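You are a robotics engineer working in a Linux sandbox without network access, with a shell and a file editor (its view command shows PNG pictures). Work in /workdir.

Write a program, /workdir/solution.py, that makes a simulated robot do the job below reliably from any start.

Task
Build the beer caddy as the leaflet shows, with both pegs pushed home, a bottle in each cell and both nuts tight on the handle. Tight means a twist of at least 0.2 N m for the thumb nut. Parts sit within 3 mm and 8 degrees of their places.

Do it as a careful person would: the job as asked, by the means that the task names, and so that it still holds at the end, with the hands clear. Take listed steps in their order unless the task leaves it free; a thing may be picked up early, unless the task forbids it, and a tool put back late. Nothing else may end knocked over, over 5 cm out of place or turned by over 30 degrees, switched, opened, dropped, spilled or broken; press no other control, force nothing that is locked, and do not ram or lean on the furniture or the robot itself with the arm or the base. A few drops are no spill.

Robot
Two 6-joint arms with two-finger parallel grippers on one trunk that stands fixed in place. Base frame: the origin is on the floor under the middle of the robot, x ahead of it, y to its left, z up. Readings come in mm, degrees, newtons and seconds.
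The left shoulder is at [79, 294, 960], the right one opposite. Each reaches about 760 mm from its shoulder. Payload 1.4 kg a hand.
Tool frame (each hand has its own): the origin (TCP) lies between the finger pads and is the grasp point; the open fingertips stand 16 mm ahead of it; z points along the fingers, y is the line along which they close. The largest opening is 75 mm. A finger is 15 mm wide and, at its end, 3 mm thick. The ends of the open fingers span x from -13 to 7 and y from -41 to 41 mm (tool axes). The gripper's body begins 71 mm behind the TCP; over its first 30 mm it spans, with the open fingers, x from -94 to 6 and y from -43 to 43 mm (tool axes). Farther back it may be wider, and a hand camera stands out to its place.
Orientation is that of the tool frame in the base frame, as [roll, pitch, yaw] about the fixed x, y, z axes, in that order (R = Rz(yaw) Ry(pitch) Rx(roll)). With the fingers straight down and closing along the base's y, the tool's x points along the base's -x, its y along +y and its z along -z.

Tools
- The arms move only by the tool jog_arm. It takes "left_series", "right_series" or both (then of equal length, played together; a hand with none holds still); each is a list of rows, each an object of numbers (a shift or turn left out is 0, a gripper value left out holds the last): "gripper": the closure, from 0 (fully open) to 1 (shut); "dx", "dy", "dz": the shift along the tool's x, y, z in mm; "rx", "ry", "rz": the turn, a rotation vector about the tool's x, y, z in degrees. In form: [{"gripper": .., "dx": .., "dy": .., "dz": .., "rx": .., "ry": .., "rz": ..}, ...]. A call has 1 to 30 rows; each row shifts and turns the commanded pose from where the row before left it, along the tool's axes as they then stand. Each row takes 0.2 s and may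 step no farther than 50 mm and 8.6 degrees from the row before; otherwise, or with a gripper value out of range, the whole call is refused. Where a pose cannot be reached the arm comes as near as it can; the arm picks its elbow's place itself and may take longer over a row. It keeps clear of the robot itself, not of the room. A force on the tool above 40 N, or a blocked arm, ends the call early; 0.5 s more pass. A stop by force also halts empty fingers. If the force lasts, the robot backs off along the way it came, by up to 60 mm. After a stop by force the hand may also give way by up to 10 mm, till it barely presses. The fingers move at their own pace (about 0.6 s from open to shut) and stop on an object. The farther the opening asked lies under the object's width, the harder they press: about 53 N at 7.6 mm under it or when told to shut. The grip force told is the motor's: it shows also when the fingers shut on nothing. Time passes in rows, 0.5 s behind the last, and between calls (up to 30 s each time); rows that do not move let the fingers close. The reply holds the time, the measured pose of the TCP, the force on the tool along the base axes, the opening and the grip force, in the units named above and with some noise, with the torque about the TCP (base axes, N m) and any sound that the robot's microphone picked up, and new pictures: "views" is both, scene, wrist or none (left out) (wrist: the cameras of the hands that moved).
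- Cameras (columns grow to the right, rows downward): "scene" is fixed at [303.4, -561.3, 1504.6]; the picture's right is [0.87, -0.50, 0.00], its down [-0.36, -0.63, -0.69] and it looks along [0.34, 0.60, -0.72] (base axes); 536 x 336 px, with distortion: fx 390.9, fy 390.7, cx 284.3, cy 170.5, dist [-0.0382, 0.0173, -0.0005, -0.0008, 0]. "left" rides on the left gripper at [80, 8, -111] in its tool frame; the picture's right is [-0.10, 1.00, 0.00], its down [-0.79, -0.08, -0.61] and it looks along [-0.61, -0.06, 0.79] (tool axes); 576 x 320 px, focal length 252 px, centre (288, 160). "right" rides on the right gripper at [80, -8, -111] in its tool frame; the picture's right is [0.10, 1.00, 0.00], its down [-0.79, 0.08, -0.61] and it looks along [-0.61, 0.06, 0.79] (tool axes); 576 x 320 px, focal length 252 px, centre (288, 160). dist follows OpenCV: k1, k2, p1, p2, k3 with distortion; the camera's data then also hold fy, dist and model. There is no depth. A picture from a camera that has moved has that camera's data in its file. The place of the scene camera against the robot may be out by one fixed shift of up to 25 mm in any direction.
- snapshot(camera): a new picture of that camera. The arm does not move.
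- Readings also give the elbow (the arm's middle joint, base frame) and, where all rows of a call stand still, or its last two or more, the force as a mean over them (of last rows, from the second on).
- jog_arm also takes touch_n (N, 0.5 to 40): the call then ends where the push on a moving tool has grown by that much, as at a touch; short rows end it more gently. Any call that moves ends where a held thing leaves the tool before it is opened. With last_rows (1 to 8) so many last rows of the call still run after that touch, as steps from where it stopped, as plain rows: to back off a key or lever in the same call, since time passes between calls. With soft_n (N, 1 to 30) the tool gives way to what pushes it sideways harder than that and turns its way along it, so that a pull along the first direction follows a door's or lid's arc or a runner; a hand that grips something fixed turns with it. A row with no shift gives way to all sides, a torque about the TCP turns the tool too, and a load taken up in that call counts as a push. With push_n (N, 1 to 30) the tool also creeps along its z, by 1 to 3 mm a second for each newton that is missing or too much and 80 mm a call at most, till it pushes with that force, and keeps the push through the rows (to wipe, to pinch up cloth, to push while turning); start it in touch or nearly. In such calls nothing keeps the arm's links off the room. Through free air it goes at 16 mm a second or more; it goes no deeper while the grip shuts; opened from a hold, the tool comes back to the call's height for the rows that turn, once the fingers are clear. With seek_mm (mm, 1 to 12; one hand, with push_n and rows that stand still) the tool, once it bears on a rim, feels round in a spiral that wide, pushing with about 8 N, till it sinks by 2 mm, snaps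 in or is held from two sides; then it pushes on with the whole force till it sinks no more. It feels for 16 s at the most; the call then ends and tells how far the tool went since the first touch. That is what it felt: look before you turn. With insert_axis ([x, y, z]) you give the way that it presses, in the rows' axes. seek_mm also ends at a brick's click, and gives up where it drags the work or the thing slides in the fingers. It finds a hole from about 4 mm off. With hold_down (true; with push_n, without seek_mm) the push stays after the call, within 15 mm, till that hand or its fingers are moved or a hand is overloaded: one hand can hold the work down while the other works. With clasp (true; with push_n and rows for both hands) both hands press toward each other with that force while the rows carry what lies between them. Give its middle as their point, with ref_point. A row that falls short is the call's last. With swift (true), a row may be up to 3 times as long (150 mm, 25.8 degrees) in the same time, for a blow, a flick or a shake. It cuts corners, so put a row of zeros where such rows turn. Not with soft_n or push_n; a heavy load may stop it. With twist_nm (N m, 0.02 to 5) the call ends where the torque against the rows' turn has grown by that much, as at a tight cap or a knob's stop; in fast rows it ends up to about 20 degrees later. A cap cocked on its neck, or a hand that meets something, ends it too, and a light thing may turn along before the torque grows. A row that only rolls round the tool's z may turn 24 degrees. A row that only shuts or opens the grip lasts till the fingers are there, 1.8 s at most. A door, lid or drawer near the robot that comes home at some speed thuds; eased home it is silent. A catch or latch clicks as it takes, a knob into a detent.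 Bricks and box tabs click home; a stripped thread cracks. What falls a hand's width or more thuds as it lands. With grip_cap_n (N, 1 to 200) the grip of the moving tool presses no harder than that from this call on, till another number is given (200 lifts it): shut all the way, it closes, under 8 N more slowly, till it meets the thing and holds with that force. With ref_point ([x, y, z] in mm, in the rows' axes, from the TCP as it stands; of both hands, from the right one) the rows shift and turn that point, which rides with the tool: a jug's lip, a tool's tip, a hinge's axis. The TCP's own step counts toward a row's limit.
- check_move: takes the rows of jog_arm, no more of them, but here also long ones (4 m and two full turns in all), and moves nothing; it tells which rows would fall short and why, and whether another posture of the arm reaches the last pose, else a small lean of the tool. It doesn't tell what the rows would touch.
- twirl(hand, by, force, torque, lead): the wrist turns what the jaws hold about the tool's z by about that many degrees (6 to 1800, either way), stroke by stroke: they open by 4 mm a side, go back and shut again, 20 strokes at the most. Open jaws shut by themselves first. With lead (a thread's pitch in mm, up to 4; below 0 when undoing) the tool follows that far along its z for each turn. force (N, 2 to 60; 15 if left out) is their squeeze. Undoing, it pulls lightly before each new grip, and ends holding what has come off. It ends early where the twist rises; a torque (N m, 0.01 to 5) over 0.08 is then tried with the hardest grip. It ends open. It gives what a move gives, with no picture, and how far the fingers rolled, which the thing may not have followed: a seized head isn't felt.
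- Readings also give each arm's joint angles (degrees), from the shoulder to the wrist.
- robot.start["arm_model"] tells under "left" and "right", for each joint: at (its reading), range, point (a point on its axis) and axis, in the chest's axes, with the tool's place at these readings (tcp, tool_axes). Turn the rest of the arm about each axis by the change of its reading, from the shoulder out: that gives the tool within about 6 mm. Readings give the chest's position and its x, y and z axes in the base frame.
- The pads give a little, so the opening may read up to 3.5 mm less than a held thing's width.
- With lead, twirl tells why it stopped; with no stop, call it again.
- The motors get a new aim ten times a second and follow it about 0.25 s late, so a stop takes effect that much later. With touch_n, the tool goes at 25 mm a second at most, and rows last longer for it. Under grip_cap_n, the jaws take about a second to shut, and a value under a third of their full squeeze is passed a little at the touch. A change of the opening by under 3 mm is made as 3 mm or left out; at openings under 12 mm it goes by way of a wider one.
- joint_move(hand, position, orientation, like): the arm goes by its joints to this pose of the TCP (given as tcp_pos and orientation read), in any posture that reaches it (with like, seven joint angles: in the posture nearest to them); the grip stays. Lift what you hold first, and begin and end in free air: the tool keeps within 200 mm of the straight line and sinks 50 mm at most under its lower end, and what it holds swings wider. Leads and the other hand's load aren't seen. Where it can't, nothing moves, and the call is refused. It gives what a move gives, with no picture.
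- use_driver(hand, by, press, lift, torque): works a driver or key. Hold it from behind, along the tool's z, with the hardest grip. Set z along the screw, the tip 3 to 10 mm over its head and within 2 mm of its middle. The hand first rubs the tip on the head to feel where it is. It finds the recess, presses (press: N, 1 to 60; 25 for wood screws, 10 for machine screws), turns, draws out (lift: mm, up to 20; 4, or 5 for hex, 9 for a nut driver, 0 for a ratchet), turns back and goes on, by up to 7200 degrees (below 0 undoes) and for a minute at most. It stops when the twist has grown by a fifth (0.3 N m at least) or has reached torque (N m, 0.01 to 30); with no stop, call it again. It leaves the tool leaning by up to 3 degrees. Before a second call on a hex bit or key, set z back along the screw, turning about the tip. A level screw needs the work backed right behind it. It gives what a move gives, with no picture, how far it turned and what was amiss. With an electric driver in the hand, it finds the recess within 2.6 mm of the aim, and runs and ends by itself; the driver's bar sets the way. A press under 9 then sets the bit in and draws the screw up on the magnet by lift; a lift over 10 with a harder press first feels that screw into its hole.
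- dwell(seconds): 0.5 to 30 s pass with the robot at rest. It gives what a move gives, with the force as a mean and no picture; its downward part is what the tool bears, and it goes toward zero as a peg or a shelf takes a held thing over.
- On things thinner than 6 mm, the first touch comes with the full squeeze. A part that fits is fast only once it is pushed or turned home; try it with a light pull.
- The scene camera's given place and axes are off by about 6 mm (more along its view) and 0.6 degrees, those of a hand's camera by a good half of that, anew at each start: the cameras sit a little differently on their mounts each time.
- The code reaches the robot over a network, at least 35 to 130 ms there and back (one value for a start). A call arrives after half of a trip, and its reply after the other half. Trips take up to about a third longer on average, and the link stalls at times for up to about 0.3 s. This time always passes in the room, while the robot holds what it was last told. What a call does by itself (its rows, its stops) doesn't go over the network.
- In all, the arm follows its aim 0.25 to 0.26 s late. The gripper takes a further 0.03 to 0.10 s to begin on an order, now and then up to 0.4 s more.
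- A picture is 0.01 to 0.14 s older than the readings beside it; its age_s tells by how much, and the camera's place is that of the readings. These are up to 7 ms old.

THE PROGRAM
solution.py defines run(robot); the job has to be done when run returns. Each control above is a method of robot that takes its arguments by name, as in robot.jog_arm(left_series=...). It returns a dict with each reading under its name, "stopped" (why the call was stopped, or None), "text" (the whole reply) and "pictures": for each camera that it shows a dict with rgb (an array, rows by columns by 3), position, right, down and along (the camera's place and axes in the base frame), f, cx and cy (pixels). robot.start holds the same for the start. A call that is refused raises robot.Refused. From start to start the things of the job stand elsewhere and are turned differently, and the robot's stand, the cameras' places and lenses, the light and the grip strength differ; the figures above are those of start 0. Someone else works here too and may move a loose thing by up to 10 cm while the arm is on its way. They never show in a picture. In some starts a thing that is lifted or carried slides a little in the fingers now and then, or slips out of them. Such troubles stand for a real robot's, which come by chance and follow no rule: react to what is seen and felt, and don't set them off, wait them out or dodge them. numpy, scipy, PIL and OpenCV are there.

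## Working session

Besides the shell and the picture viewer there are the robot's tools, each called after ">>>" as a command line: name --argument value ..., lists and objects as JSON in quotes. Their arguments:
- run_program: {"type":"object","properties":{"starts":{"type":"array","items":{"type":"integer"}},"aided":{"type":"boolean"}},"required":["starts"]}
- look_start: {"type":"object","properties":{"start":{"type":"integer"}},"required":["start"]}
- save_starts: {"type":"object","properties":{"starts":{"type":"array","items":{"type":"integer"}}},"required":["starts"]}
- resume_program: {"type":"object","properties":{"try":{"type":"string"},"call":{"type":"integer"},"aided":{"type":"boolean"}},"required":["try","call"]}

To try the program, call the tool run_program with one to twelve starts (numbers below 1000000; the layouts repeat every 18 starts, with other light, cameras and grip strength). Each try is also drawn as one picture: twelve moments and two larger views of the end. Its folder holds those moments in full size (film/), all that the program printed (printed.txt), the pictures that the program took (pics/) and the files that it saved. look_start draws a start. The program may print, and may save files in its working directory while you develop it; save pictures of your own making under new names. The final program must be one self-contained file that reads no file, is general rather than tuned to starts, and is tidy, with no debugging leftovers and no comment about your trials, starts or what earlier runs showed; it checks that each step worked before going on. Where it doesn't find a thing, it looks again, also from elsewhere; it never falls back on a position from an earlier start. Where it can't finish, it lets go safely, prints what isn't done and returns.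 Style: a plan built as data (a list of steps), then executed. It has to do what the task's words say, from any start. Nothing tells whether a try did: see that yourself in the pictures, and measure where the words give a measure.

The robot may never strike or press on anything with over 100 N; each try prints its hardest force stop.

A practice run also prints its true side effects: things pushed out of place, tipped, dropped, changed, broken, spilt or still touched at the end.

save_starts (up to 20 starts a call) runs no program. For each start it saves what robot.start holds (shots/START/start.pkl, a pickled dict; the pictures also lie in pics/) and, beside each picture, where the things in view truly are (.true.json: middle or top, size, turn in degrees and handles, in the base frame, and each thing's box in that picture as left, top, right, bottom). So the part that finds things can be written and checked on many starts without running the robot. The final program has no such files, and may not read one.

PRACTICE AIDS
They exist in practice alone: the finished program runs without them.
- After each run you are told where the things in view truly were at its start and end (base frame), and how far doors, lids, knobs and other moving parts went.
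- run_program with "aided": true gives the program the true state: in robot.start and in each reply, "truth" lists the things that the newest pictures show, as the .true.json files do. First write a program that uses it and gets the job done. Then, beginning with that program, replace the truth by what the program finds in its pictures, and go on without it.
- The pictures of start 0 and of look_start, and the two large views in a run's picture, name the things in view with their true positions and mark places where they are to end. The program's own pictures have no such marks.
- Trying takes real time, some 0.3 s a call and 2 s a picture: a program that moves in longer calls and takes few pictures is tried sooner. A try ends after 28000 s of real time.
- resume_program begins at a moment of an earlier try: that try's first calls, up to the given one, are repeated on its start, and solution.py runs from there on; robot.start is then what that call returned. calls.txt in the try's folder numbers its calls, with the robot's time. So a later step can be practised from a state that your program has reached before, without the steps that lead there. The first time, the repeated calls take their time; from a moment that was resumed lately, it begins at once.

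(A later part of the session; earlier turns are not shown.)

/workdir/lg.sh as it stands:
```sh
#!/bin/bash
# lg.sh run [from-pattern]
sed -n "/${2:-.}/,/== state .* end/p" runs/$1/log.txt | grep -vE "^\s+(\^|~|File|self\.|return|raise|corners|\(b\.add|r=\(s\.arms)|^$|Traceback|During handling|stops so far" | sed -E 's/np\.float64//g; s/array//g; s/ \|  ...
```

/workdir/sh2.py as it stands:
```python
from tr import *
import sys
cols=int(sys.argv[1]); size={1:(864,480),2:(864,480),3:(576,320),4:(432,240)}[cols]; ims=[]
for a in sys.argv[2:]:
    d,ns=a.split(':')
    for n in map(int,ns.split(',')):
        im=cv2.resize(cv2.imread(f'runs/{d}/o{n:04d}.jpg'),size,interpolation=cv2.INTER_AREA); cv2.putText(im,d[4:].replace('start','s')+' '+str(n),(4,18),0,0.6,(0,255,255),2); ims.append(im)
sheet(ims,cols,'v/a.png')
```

View /workdir/v/a.png

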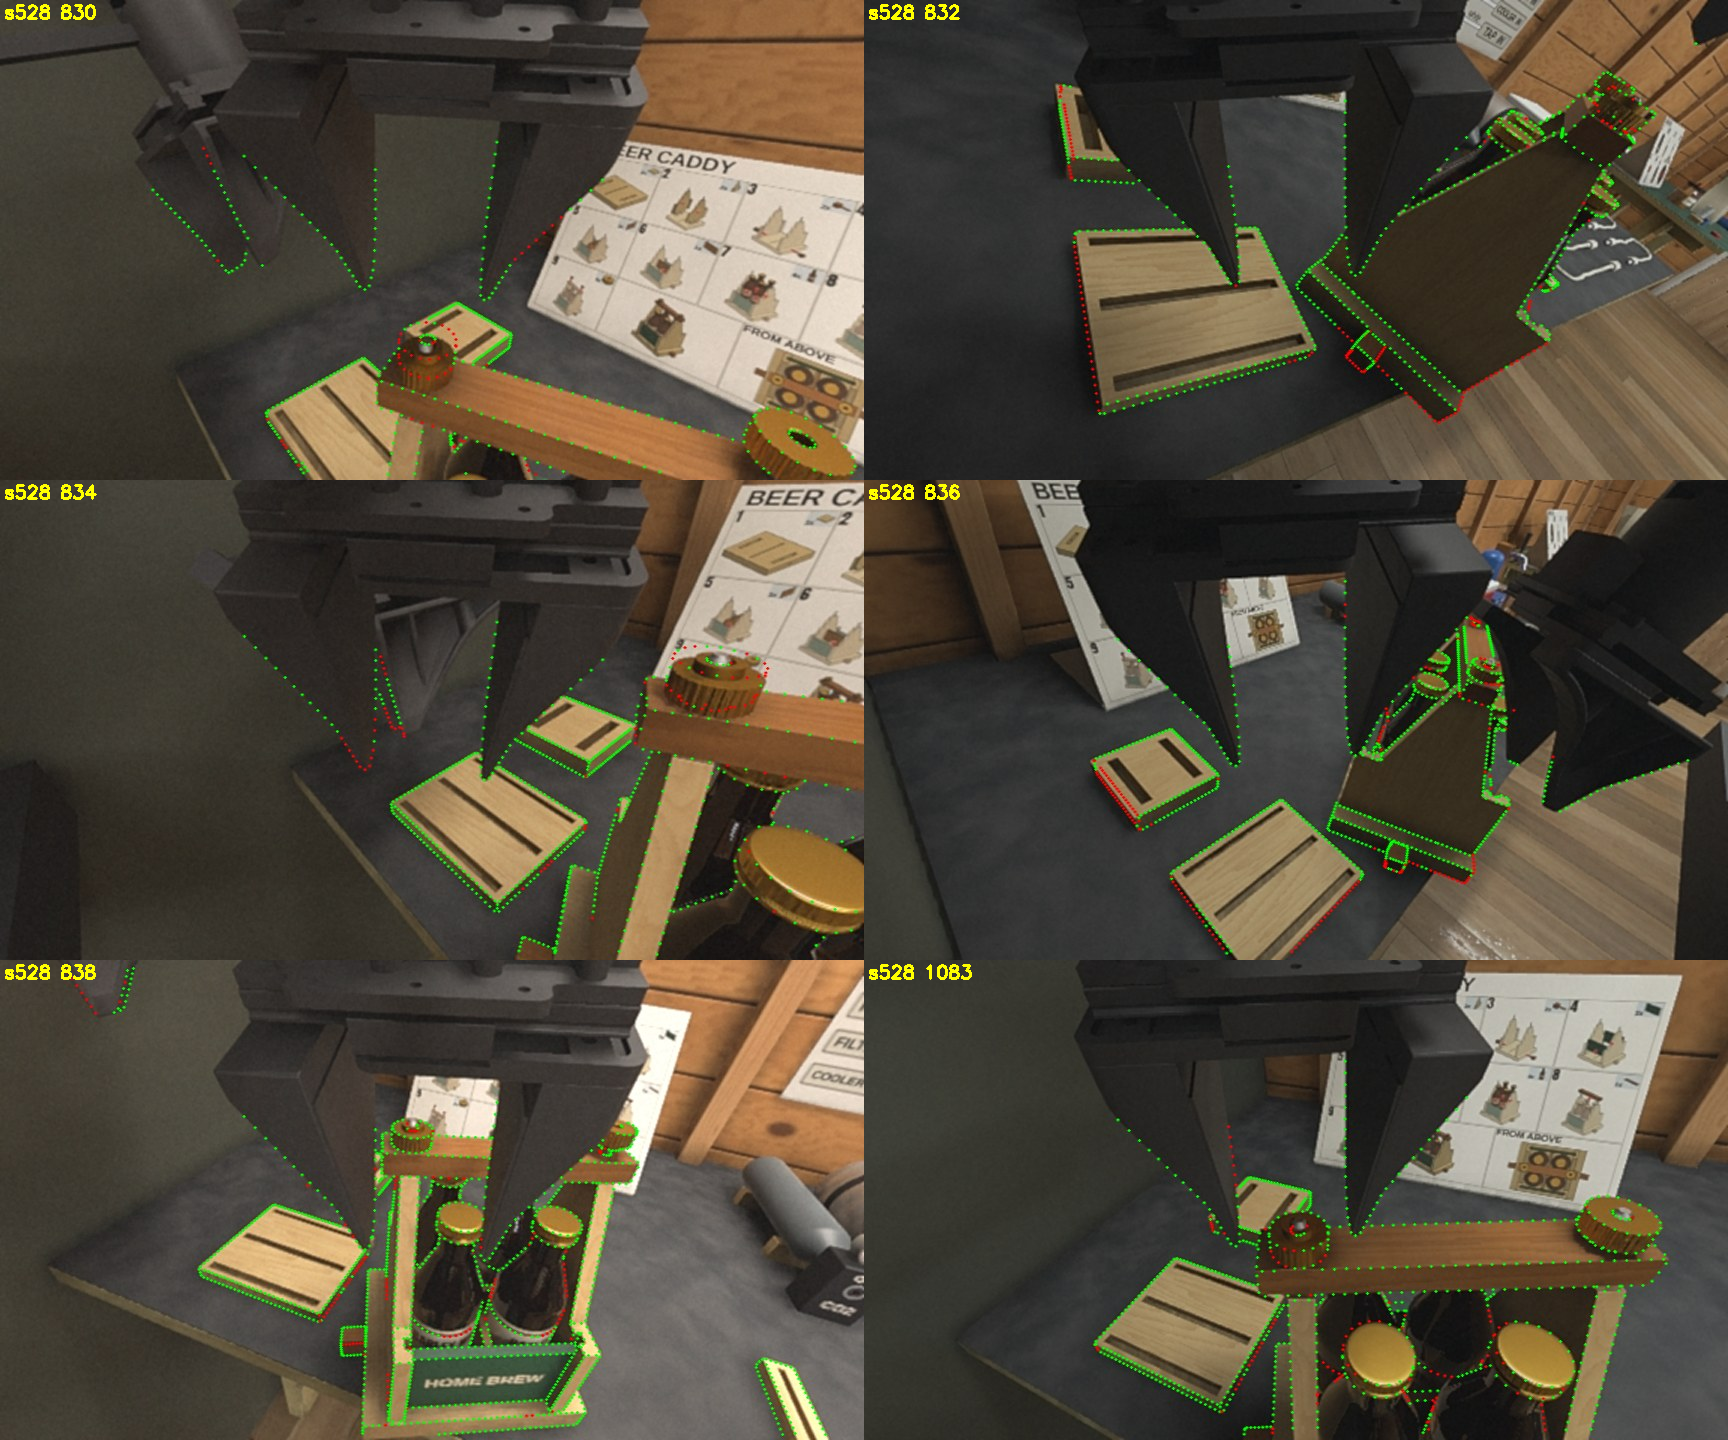

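```bash
cd /workdir && W=200 ./lg.sh 048_start516 "step 18 True" | sed -n '1,/step 19 True/p' | head -24; grep -nE "NOTE|grasp|set_down" runs/048_start516/log.txt | head -70 | cut -c1-150 | grep -E "NOTE|nut"; ls runs/048_start516/o08[1-4]*.jpg | tr '\n' ' ' | sed 's/runs.048_start516.//g'; sed -n 186,193p src/p2_shapes.py; sed -n 1,75p src/p8_handling.py
```

```text
== state 810 t=1450.8 step 18 True
[810 1451s] grasp ('left', 'nut', ([392., 243., 740.]), (1.8))
 look 812 left 0.1s board :0.57/50 nut:0.59/29
 look 814 left 0.1s nut:0.48/33
 look 819 left 0.1s nut:0.55/31
[819 1464s] fit ('left', 'nut')
 before watch togo 36.7 off [-1.5 0.9 0. ] turn [-0. -0.2 0.1] sd [1.88 1.62 1.98 1.29 1.71 0.47]
 look 821 left 0.1s bottle:0.13/7 nut:0.41/30
 look 823 right 0.1s nut:0.71/14
 after watch togo 37.8 off [-2.9 1.2 0. ] turn [-0.9 0.7 0.4] sd [0.23 0.24 0.14 0.64 0.83 0.41]
 look 825 right 0.1s nut:0.68/15
 look 827 right 0.1s nut:0.61/11
 lead_in [1 1 1] right togo 18.0 off [-0.5 0.3 0. ] turn [ 0.1 -0.2 -0.1] sd [0.31 0.41 0.15 0.51 0.59 0.41]
 press 828 rows 4 goal 14.0 f 0.5 -> togo 13.3 off [ 0.9 -1.6 0. ] turn [-0.1 -0.4 0.1] F [ 1.2 -1.2 -0.3]
 press 829 rows 4 goal 7.5 f 0.5 -> togo 5.2 off [ 0.1 -0. 0. ] turn [ 0. -0.3 0. ] F [ 1.4 -1.2 0.9]
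 press 830 rows 3 goal 8.5 f 0.5 -> togo 6.9 off [ 2.2 -1.1 0. ] turn [ 0.1 -0.5 -0.2] F [-0.1 -0.4 -1.4]
 look 831 right 0.1s nut:0.67/10
[831 1482s] leave ('left', 'nut')
 look 835 left 0.1s handle:0.57/44 nut:0.44/26
 look 836 right 0.1s nut:0.30/16
 sits nut [ 0.44 26.37 0.3 16.2 ] [0.2 0.15 9. ] [ -0. -0. -150.]
 look 838 left 0.1s slat:0.47/5 slat:0.53/5 handle:0.31/27 peg:0.42/17 nut:0.39/5 floor:0.56/38 nut:0.58/12
 look 840 right 0.1s nut:0.71/8
 sits nut [ 0.58 11.9 0.71 7.6 ] [ 0.41 0.22 -3.56] [-0.05 0.35 0. ]
193:[284 477s] grasp ('left', 'nut', array([329.,   3., 740.]), np.float64(2.5))
205:[305 533s] grasp ('left', 'nut', array([418.,  87., 740.]), np.float64(3.2))
249:[376 722s] grasp ('right', 'nut', array([422., 174., 740.]), np.float64(3.1))
572:[779 1409s] grasp ('left', 'nut', array([522., 295., 740.]), np.float64(1.9))
595:[810 1451s] grasp ('left', 'nut', array([392., 243., 740.]), np.float64(1.8))
o0810.jpg o0812.jpg o0814.jpg o0819.jpg o0821.jpg o0823.jpg o0825.jpg o0827.jpg o0831.jpg o0835.jpg o0836.jpg o0838.jpg o0840.jpg o0842.jpg o0845.jpg     "notched divider": divider_shape((0, 40), (40, 72)),
    "forked divider": divider_shape((32, 64), (0, 32)),
    "bottle": bottle_shape(),
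    "handle": handle_shape(),
    "nut": Shape(3).turned([(0, 7.8), (4, 7.8)], 2, BRASS, [0]).turned(
        [(4, 12.5), (14, 12.5)], 2, BRASS, [0, 1]).hole(ring(3.4), 2, 14),
    "board rack": Shape().box(span(104), span(100), (0, 23.6), PALE),
    "slat rack": Shape().box(span(124), span(146), (0, 13.8), PALE),


# ---------------------------------------------------------------- how each part is held and where it goes

def pinch(x, y, tip_z, yaw, pitch):
    """The tool's pose that has the pads' ends at (x, y) and the lowest fingertip at tip_z."""
    turn = pointing(yaw, pitch)
    place = np.array([x, y, 0.0]) - 9 * turn[:, 2]
    place[2] = tip_z - (FINGER_TIP @ turn.T)[:, 2].min()
    return frame(place, turn)


def peg_pinch(yaw, pitch):
    """One finger on the end of the peg's head, the other on its shoulder, just over the shaft."""
    return backed(frame((-19, 0, 0), pointing(yaw, pitch)), 20.5)


# width: between the fingers; play: how much wider they open; rise: the lift that frees the part;
# turns: the turns about z that leave it the same; grips: (cost, the tool's pose in the part's frame);
# spares: more grips, which serve only to move it about on the bench.
Handling = namedtuple("Handling", "width play rise turns grips spares", defaults=[[]])
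ROUND = tuple(range(0, 360, 15))
HANDLING = {
    "floor": Handling(19.6, 8, 0, (0, 180), [
        (pitch / 100, pinch(82.2, 0, 10, yaw, pitch)) for yaw in (90, 270) for pitch in (10, 25, 38, 48)]),
    "end board": Handling(12, 18, 45, (0,), [
        (pitch / 100, pinch(0, 0, 172, yaw, pitch)) for yaw in (90, 270) for pitch in (25, 35, 45, 55, 70, 85)]),
    "peg": Handling(22, 14, 35, (0,), [
        (0, pinch(-24, 0, -6, yaw, pitch)) for yaw, pitch in ((0, 39), (0, 42), (180, -30), (180, -33), (180, -36))], [
        *((abs(pitch - 32) / 60, peg_pinch(yaw, pitch)) for yaw in (90, 270) for pitch in (10, 20, 30, 40)),
        *((pitch / 100 + (x > 0), pinch(x, 0, -6, yaw, pitch))
          for x in (-19, 14) for yaw in (0, 180) for pitch in (10, 28, 43))]),
    "slat": Handling(8, 16, 40, (0, 180), [
        (abs(pitch - 15) / 60, pinch(-x, 0, 57, 0, pitch)) for pitch, x in ((0, 44), (10, 28), (20, 12), (27, 0))]),
    "notched divider": Handling(6, 16, 40, (0, 180), [
        (pitch / 60, pinch(x, 0, 57, 0, pitch)) for pitch in (0, 10, 20, 30) for x in (-20, 20)]),
    "forked divider": Handling(6, 16, 40, (0, 180), [
        (pitch / 60, pinch(-x, 0, 51, 0, pitch)) for pitch, x in ((0, 44), (10, 28), (20, 12))]),
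    "bottle": Handling(30, 20, 35, ROUND, [
        (abs(pitch - 45) / 100, pinch(0, 0, 150, 0, pitch)) for pitch in (30, 45, 60, 72)], [
        (1.0, pinch(0, 0, 150, 0, 86))]),
    "handle": Handling(26, 18, 35, (0, 180), [
        (pitch / 100, pinch(0, 0, 3, 0, pitch)) for pitch in (5, 15, 25, 35, 43)], [
        (0.6 + pitch / 100, pinch(x, 0, 3, 0, pitch)) for x in (-50, 50) for pitch in (10, 28, 43)]),
    "nut": Handling(25, 18, 35, ROUND, [
        (pitch / 60, pinch(-1, 0, 3.5, 0, pitch)) for pitch in (5, 15, 25, 35, 43)]),
}

# A place on the caddy: the part's pose in the floor's frame, the way in which it goes in, how far from its
# place it first meets the caddy, how far from its place it is let go, the hands for it, the seat of the
# part that has to stand true for it, and how far before the caddy it sets out.
Seat = namedtuple("Seat", "kind pose way entry release hands through runup", defaults=[HANDS, None, 20])
BOARD_SEATS = [Seat("end board", flat(66 * end, 0, 4, 90 + 90 * end), -UP, 20, 0) for end in (-1, 1)]
PEG_SEATS = [Seat("peg", flat(84 * end, 0, 14, 90 + 90 * end), np.array([-end, 0, 0]), 38, 0, [hand], board)
             for end, hand, board in zip((-1, 1), ("right", "left"), BOARD_SEATS)]
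SLAT_SEATS = [Seat("slat", flat(0, 64.6 * side, 24), -UP, 84, 0) for side in (-1, 1)]
NOTCHED_SEAT = Seat("notched divider", flat(0, 0, 16, 90), -UP, 80, 0)
FORKED_SEAT = Seat("forked divider", flat(0, 0, 24), -UP, 64, 48, through=NOTCHED_SEAT)
BOTTLE_SEATS = [Seat("bottle", flat(31.5 * end, 31.8 * side, 24), -UP, 72, 0) for side in (-1, 1) for end in (-1, 1)]
HANDLE_SEAT = Seat("handle", flat(0, 0, 209), -UP, 32, 0)
NUT_SEATS = [Seat("nut", flat(66 * end, 0, 225), -UP, 16, 8) for end in (-1, 1)]
BULK = [*BOARD_SEATS, *PEG_SEATS, *SLAT_SEATS, *BOTTLE_SEATS, HANDLE_SEAT]

# One way to do half of a move: the tool's poses, and the part's pose with the turn that was chosen.
Half = namedtuple("Half", "cost blockers pose tools")
Move = namedtuple("Move", "cost hand thing grip take give")


def holds(kind, opening):
    """Whether fingers that have shut to this opening have such a part between them."""
    width = HANDLING[kind].width
    narrowest = 8 if kind == "peg" else width  # a peg may be held by its shaft
    return min(0.72 * narrowest, narrowest - 4) < opening < width + 2
```

```bash
cd /workdir && W=200 ./lg.sh 048_start516 "step 5 True" | sed -n '1,/step 6 True/p' | cut -c1-170 | head -75; python sh2.py 2 048_start516:812,814,823,835; ls runs/048_start516/o0[23]*.jpg | tr '\n' ' ' | sed 's/runs.048_start516.//g'
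```

```text
== state 284 t=477.3 step 5 True
[284 477s] grasp ('left', 'nut', ([329., 3., 740.]), (2.5))
[284 477s] rest right
 move 285 right rows 25 err [ 2. -2.1 2.7] [-0. -0.1 -0.2] F [0.7 0.7 0.2] w 35.5
 look 286 right 0.1s 
 move 287 left rows 23 err [-3.2 2.4 2.1] [-0.3 -0.1 0.1] F [-1.6 1.7 1.1] w 43.2
 look 288 left 0.1s notche:0.26/4 nut:0.74/29
 look 290 left 0.1s nut:0.72/34
 move 291 left rows 6 err [ 0.7 -2.1 3.7] [-0.8 -0.8 0. ] F [-1.2 0.2 1.6] w 43.2
 look 296 left 0.1s nut:0.70/31 divide:0.59/14
[296 517s] set_down (([520., 294., 740.]), -6)
 look 299 left 0.2s peg:0.43/27 nut:0.77/31
 look 305 left 0.1s peg:0.44/26 nut:0.78/31
[305 533s] grasp ('left', 'nut', ([418., 87., 740.]), (3.2))
 look 307 left 0.1s peg:0.59/18 nut:0.74/27
 look 309 left 0.1s nut:0.69/28
 look 313 left 0.1s nut:0.66/30
[313 555s] set_down (([431., 260., 740.]), 18)
 STOP 314 stopped in row 8 (left hand): the held thing left the tool ('l', 0.0, 39.0, [405.1, 137.3, 826.2], [1.7, -1.4, -0.1], [0.03, 0.0, 0.0])
TROUBLE 6 Stopped('stopped in row 8 (left hand): the held thing left the tool') move_caddy>slide_to>park>set_down>reach>travel>follow>follow>send>send
== state 316 t=558.7 trouble 6
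recover slat False
 look 320 left 0.2s nut:0.59/25 | missing nut
 look 321 right 0.1s | missing nut
 move 322 left rows 21 err [-0.3 -2.5 3.4] [-0.4 -0.3 -0.1] F [ 0.2 -0.6 0.1] w 43.5
 look 323 left 0.1s 
 look 326 left 0.1s slat:0.60/15 nut:0.11/26
 look 326 left 0.1s slat:0.58/15 nut:0.36/27
 look 326 left 0.1s slat:0.58/15 | missing nut
 look 329 left 0.2s nut:0.23/17
 look 331 left 0.1s peg:0.26/5 nut:0.38/25
 look 331 left 0.1s peg:0.22/5 nut:0.38/25
 look 331 left 0.1s peg:0.21/5 | missing nut
 look 334 left 0.2s slat:0.52/54 board :0.42/37 | missing nut
 look 336 left 0.2s peg:0.44/20 divide:0.42/6 | missing nut
 move 337 right rows 12 err [3.6 0.2 2.5] [ 0.1 -0.4 0.1] F [ 0.7 -0.1 1.1] w 35.5
 look 338 right 0.1s | missing nut
 look 340 left 0.1s | missing nut
 look 342 left 0.2s nut:0.60/12 | missing nut
 look 344 left 0.2s 
 look 346 left 0.1s peg:0.48/9 nut:0.38/26
 look 346 left 0.1s peg:0.56/11 nut:0.38/26
 look 346 left 0.1s peg:0.58/11 | missing nut
 look 348 left 0.2s forked:0.53/62 end bo:0.06/5
 look 351 left 0.1s nut:0.06/25
 look 351 left 0.1s nut:0.43/25
 look 351 left 0.1s | missing nut
 look 354 left 0.2s board :0.43/32 end bo:0.26/6 peg:0.58/13
 look 357 left 0.1s nut:0.44/30
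[357 672s] grasp ('left', 'handle', ([305., 201., 740.]), (3.5))
 look 360 left 0.1s handle:0.94/85
 look 362 left 0.1s handle:0.92/88 nut:0.60/27
 look 367 left 0.0s slat r:0.51/4 handle:0.91/72
[367 703s] set_down (([602., 494., 740.]), 13)
 look 370 left 0.0s handle:0.87/71
 move 371 left rows 4 err [-2.7 1. -4.1] [-0.1 0.4 -0.1] F [-1.2 -1.3 -0.5] w 25.3
 look 376 left 0.1s handle:0.83/69
[376 722s] grasp ('right', 'nut', ([422., 174., 740.]), (3.1))
 look 378 right 0.1s nut:0.67/21
 look 380 right 0.2s nut:0.52/23
 look 384 right 0.1s nut:0.39/24
[384 744s] set_down (([389., 233., 740.]), 55)
 look 386 right 0.1s slat:0.60/33 nut:0.48/25
 move 388 right rows 4 err [-0.2 2.7 2.5] [0.4 0. 0.3] F [-0.2 0.2 1.4] w 24.6
 look 392 right 0.1s nut:0.42/30
[392 757s] slide (([350., 23., 740.]), 112)
[392 757s] grasp ('left', 'end board', ([528., 187., 744.]), (0.9))
[392 757s] rest right
 look 394 right 0.1s 
 look 396 left 0.1s end bo:0.84/68
 look 398 left 0.1s end bo:0.83/75
 move 402 left rows 32 err [11. 8.4 6.2] [ 2. -3. 1.3] F [2.2 1.5 2. ] w 11.5
 move 403 left rows 8 err [14.5 14.6 7.1] [ 2.9 -3.8 1.8] F [3.4 3.2 3. ] w 11.5
 move 404 left rows 9 err [2.9 3.9 3.9] [ 0.8 -0.9 1. ] F [ 1. 1. -1.5] w 11.5
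 look 408 left 0.1s 
o0201.jpg o0204.jpg o0206.jpg o0208.jpg o0210.jpg o0219.jpg o0223.jpg o0224.jpg o0225.jpg o0226.jpg o0228.jpg o0230.jpg o0232.jpg o0236.jpg o0239.jpg o0245.jpg o0247.jpg o0249.jpg o0251.jpg o0255.jpg o0258.jpg o0260.jpg o0262.jpg o0264.jpg o0266.jpg o0268.jpg o0270.jpg o0279.jpg o0283.jpg o0284.jpg o0286.jpg o0288.jpg o0290.jpg o0296.jpg o0299.jpg o0305.jpg o0307.jpg o0309.jpg o0313.jpg o0320.jpg o0321.jpg o0323.jpg o0326.jpg o0329.jpg o0331.jpg o0334.jpg o0336.jpg o0338.jpg o0340.jpg o0342.jpg o0344.jpg o0346.jpg o0348.jpg o0351.jpg o0354.jpg o0357.jpg o0360.jpg o0362.jpg o0367.jpg o0370.jpg o0376.jpg o0378.jpg o0380.jpg o0384.jpg o0386.jpg o0392.jpg o0394.jpg o0396.jpg o0398.jpg 
```

View /workdir/v/a.png

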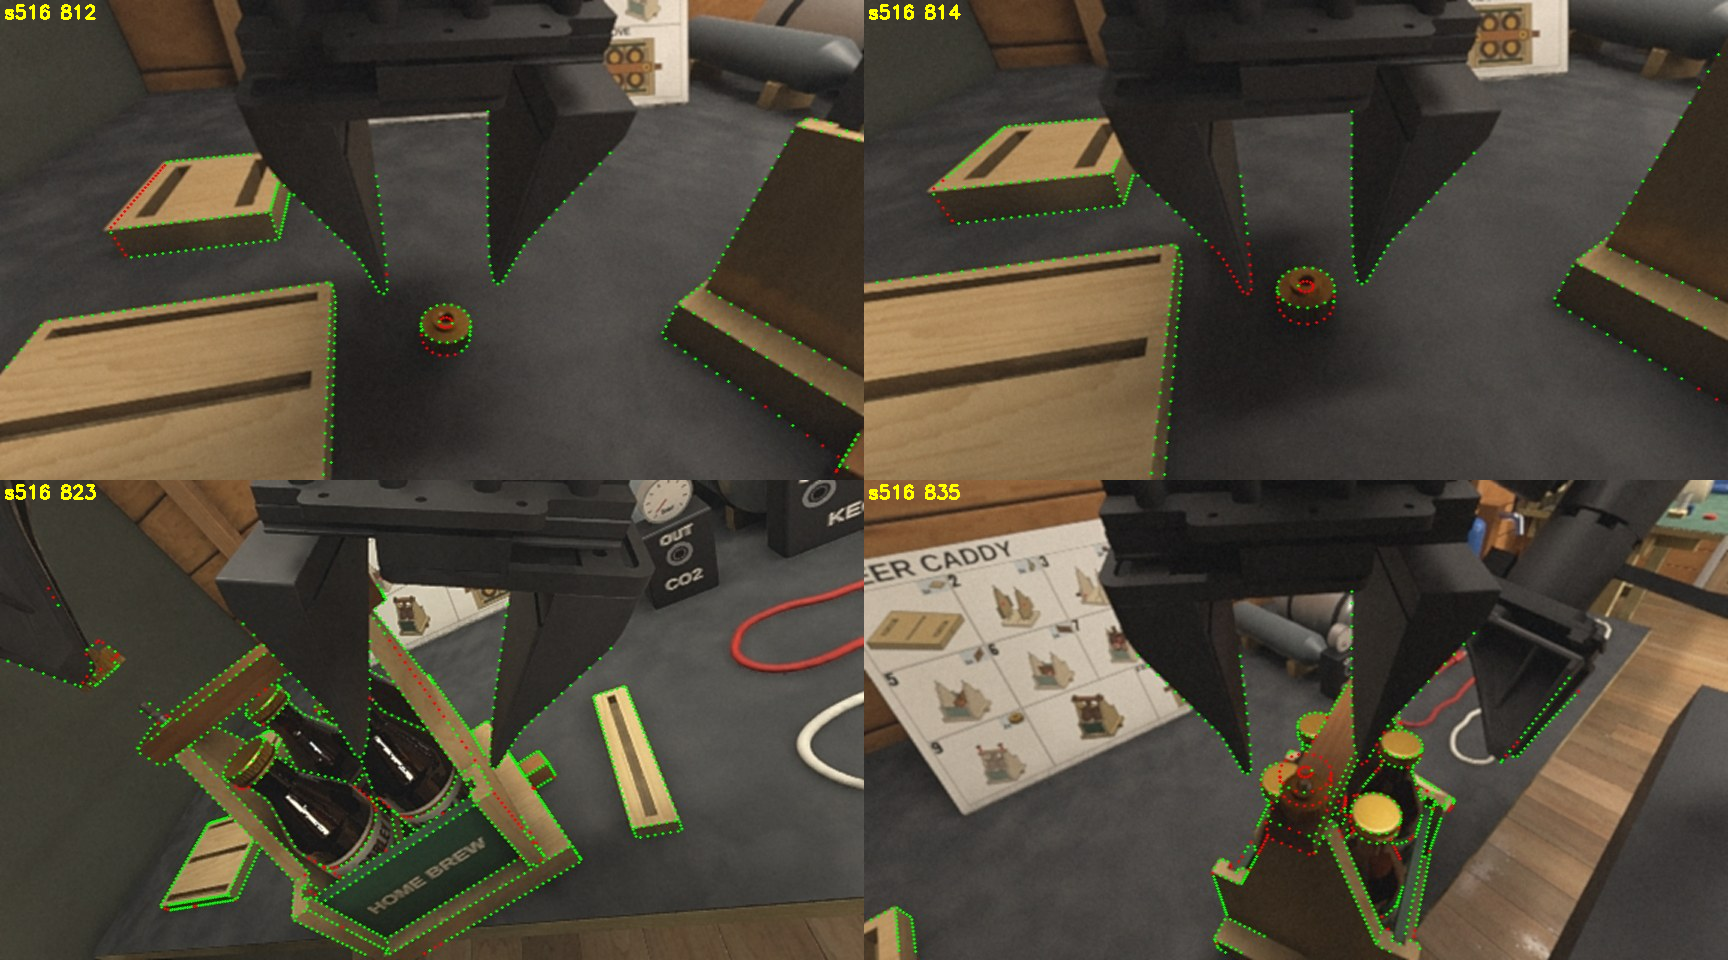

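```bash
cd /workdir && W=170 ./lg.sh 048_start51 "step 0 True" | grep -vE "^ (look|move|press)" | head -42; grep -n "missing handle" runs/048_start51/log.txt | head -3; grep -n "handle" runs/048_start51/log.txt | grep -v "missing handle" | tail -12 | cut -c1-170
```

```text
== state 24 t=75.3 step 0 True
[24 75s] grasp ('left', 'handle', ([389., 100., 740.]), (2.9))
[32 98s] set_down (([433., 342., 740.]), 7)
 STOP 33 stopped in row 9 (left hand): the held thing left the tool ('l', 0.0, 36.7, [379.7, 61.7, 923.5], [0.4, -0.5, 0.2], [0.0, -0.04, 0.0])
TROUBLE 1 Stopped('stopped in row 9 (left hand): the held thing left the tool') move_caddy>slide_to>park>set_down>reach>travel>follow>follow>send>send
== state 35 t=103.0 trouble 1
recover end board False
[41 112s] slide (([487., -63., 740.]), 79)
[41 112s] grasp ('left', 'floor', ([518., -59., 740.]), (0.8))
== state 54 t=138.9 step 1 True
[54 139s] grasp ('left', 'end board', ([549., 187., 744.]), (2.2))
[62 150s] fit ('left', 'end board')
[62 150s] rest right
 before watch togo 43.8 off [-0.1 0.7 0. ] turn [-0. 0. -0.] sd [6.82 1.91 2.12 0.43 2.02 0.34]
 after watch togo 41.0 off [4.2 0. 0. ] turn [-0.3 -0.9 -0.2] sd [0.2 0.25 0.11 0.06 0.08 0.09]
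 lead_in [1 1 1] right togo 21.1 off [1.6 2.1 0. ] turn [ 0.3 -0.2 0.1] sd [0.48 0.54 0.4 0.11 0.1 0.13]
[81 187s] leave ('left', 'end board')
 sits end board [ 0.92 52.48 0.9 50.69] [-0.17 -0.43 -0.14] [ 0.14 -0.09 0.04]
== state 86 t=191.7 step 2 True
[86 192s] grasp ('left', 'end board', ([550., 253., 744.]), (1.5))
[94 205s] fit ('left', 'end board')
 before watch togo 38.4 off [0.2 1.8 0. ] turn [ 0.3 -0. -0. ] sd [7.02 1.87 2.03 0.43 2.03 0.36]
 after watch togo 38.9 off [2.6 2.1 0. ] turn [ 0.2 -0.2 -0.2] sd [0.27 0.26 0.18 0.07 0.13 0.12]
 lead_in [-1 -1 1] right togo 22.0 off [-0.9 -1.4 0. ] turn [-0.2 0.1 0.1] sd [0.41 0.49 0.37 0.11 0.12 0.14]
[112 237s] leave ('left', 'end board')
 sits end board [ 0.92 38.37 0.83 83.68] [-0.07 0.38 0.47] [-0.41 -0.01 0.25]
== state 117 t=242.5 step 3 True
 sits end board [ 0.82 62.6 0.68 93.52] [-0.46 0.04 0.16] [ 0.01 -0.02 0.44]
[119 242s] grasp ('right', 'peg', ([ 347., -232., 749.]), (7.2))
[127 255s] set_down (([ 307., -227., 748.]), -60)
[136 274s] grasp ('right', 'bottle', ([ 355., -104., 740.]), (1.9))
 STOP 143 stopped in row 5 (right hand): the held thing left the tool ('l', 29.7, 0.0, [500.1, 26.1, 1026.1], [-1.5, 1.1, 0.1], [0.0, 0.01, -0.02]) ('r', 0.0, 34.4, [369.
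TROUBLE 4 Stopped('stopped in row 5 (right hand): the held thing left the tool') add>bring>prepare>park>take>line>follow>follow>send>send
== state 145 t=293.6 trouble 4
recover peg False
 sits end board [ 0.84 62.57 0.8 92.57] [-0.05 -0.18 0.2 ] [0. 0.16 0.21]
[155 304s] grasp ('right', 'bottle', ([ 355., -105., 740.]), (1.9))
[163 322s] set_down (([ 637., -343., 740.]), -2)
[163 322s] rest left
[174 346s] grasp ('right', 'bottle', ([ 566., -291., 740.]), (1.7))
[182 360s] set_down (([ 632., -208., 740.]), 15)
[190 369s] grasp ('left', 'bottle', ([ 471., -207., 740.]), (2.5))
24:   look 38 left 0.5s  | missing handle
111:   look 159 right 0.4s bottle:0.72/53 handle:0.20/61 | missing handle
181:   look 262 right 0.4s slat:0.59/10 peg:0.66/55 nut:0.53/16 handle:0.03/14 | missing handle
769:recover handle True
799:TROUBLE 17 Trouble('not found: handle') add>bring>prepare>find
831:TROUBLE 17 Trouble('not found: handle') add>bring>prepare>find
833:recover handle False
861:TROUBLE 17 Trouble('not found: handle') add>bring>prepare>find
863:recover handle True
893:TROUBLE 17 Trouble('not found: handle') add>bring>prepare>find
923:TROUBLE 17 Trouble('not found: handle') add>bring>prepare>find
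925:recover handle False
963:TROUBLE 17 Trouble('not found: handle') add>bring>prepare>find
965:recover handle True
994:TROUBLE 17 Trouble('not found: handle') add>bring>prepare>find
```

View /workdir/runs/048_start51/film.png

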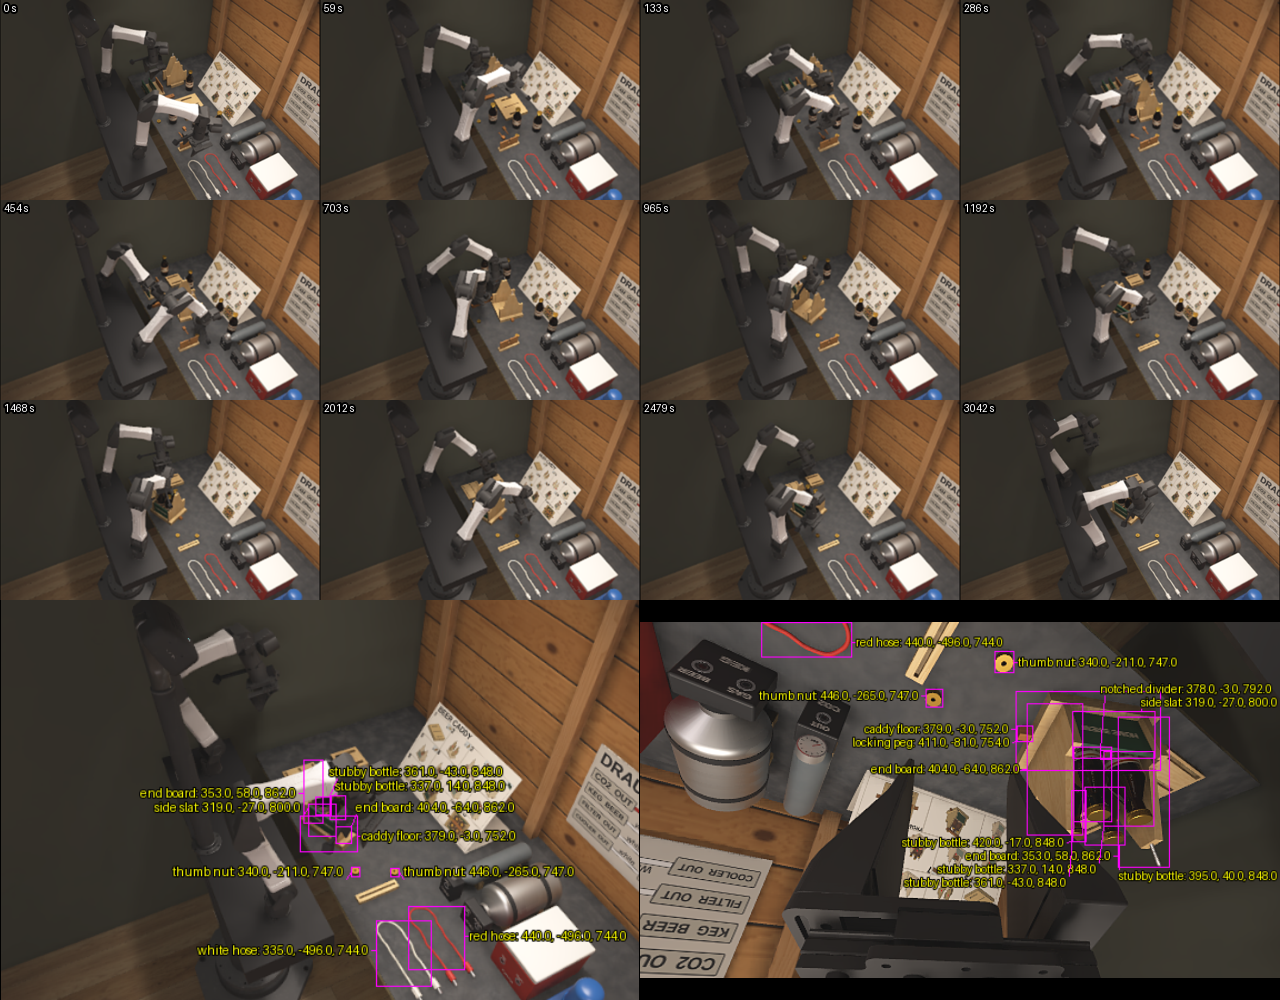

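```bash
cd /workdir && sed -n 14,32p runs/048_start51/log.txt | cut -c1-200; grep -n "handle" runs/048_start51/log.txt | sed -n 1,12p | cut -c1-150; ls runs/048_start51/o00[3-5]*.jpg | tr '\n' ' ' | sed 's/runs.048_start51.//g'; python sh2.py 2 048_start51:38,39,41,44,159,262
```

```text
== state 24 t=75.3 step 0 True
[24 75s] grasp ('left', 'handle', array([389., 100., 740.]), np.float64(2.9))
   look 26 left 0.1s handle:0.92/89 | missing
   look 28 left 0.1s handle:0.88/94 | missing
   look 32 left 0.1s handle:0.83/78 | missing
[32 98s] set_down (array([433., 342., 740.]), 7)
   STOP 33 stopped in row 9 (left hand): the held thing left the tool ('l', 0.0, 36.7, [379.7, 61.7, 923.5], [0.4, -0.5, 0.2], [0.0, -0.04, 0.0])
TROUBLE 1 Stopped('stopped in row 9 (left hand): the held thing left the tool') move_caddy>slide_to>park>set_down>reach>travel>follow>follow>send>send
== state 35 t=103.0 trouble 1
recover end board False
   look 38 left 0.5s  | missing handle
   look 39 right 0.4s peg:0.57/24 | missing
   look 41 left 0.2s handle:0.51/89 | missing
[41 112s] slide (array([487., -63., 740.]), 79)
[41 112s] grasp ('left', 'floor', array([518., -59., 740.]), np.float64(0.8))
   look 43 left 0.1s floor:0.97/221 | missing
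   look 45 left 0.1s floor:0.96/206 | missing
      move 49 left rows 8 err [ 6.   3.  -0.2] [-0.2 -0.6  1.5] F [ 3.  -0.2  0.6] w 19.7
      move 50 left rows 5 err [ 5.4  2.3 -0.2] [-0.1 -0.8  0.6] F [ 1.8 -0.2  0.3] w 19.7
15:[24 75s] grasp ('left', 'handle', array([389., 100., 740.]), np.float64(2.9))
16:   look 26 left 0.1s handle:0.92/89 | missing
17:   look 28 left 0.1s handle:0.88/94 | missing
18:   look 32 left 0.1s handle:0.83/78 | missing
24:   look 38 left 0.5s  | missing handle
26:   look 41 left 0.2s handle:0.51/89 | missing
68:   look 98 right 0.2s slat:0.55/29 floor:0.55/25 end bo:0.86/84 bottle:0.56/10 handle:0.53/21 | missing
96:   look 138 right 0.2s bottle:0.66/60 handle:0.54/65 | missing
97:   look 140 right 0.1s bottle:0.65/61 handle:0.46/71 | missing
103:   look 149 right 0.2s handle:0.51/22 | missing bottle
105:   look 151 right 0.1s end bo:0.80/93 handle:0.51/22 | missing bottle
107:   look 153 right 0.2s floor:0.58/43 handle:0.56/56 | missing
o0032.jpg o0038.jpg o0039.jpg o0041.jpg o0043.jpg o0045.jpg o0054.jpg o0056.jpg o0058.jpg [ WARN:0@0.256] global loadsave.cpp:275 findDecoder imread_('runs/048_start51/o0044.jpg'): can't open/read file: check file path/integrity
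Traceback (most recent call last):
  File "/workdir/sh2.py", line 7, in <module>
    im=cv2.resize(cv2.imread(f'runs/{d}/o{n:04d}.jpg'),size,interpolation=cv2.INTER_AREA); cv2.putText(im,d[4:].replace('start','s')+' '+str(n),(4,18),0,0.6,(0,255,255),2); ims.append(im)
cv2.error: OpenCV(4.12.0) /io/opencv/modules/imgproc/src/resize.cpp:4208: error: (-215:Assertion failed) !ssize.empty() in function 'resize'
```

View /workdir/v/a.png

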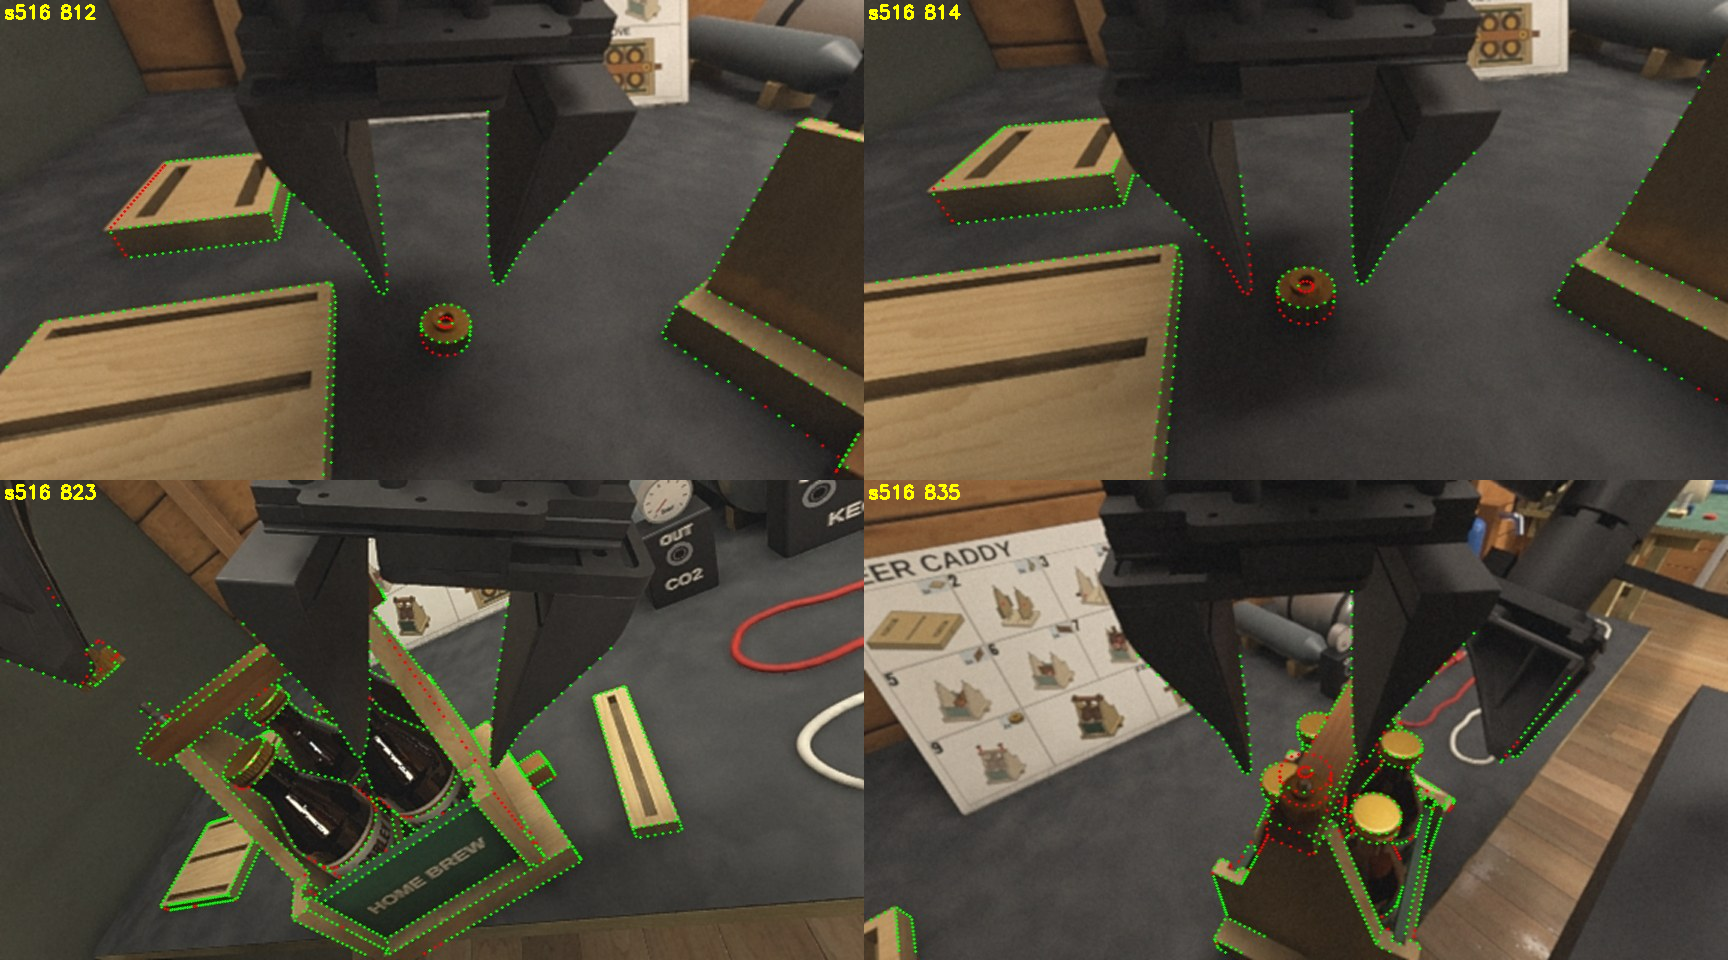

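```bash
cd /workdir && python sh2.py 2 048_start51:38,39,41,138,159,262
```

```text
(no output)
```

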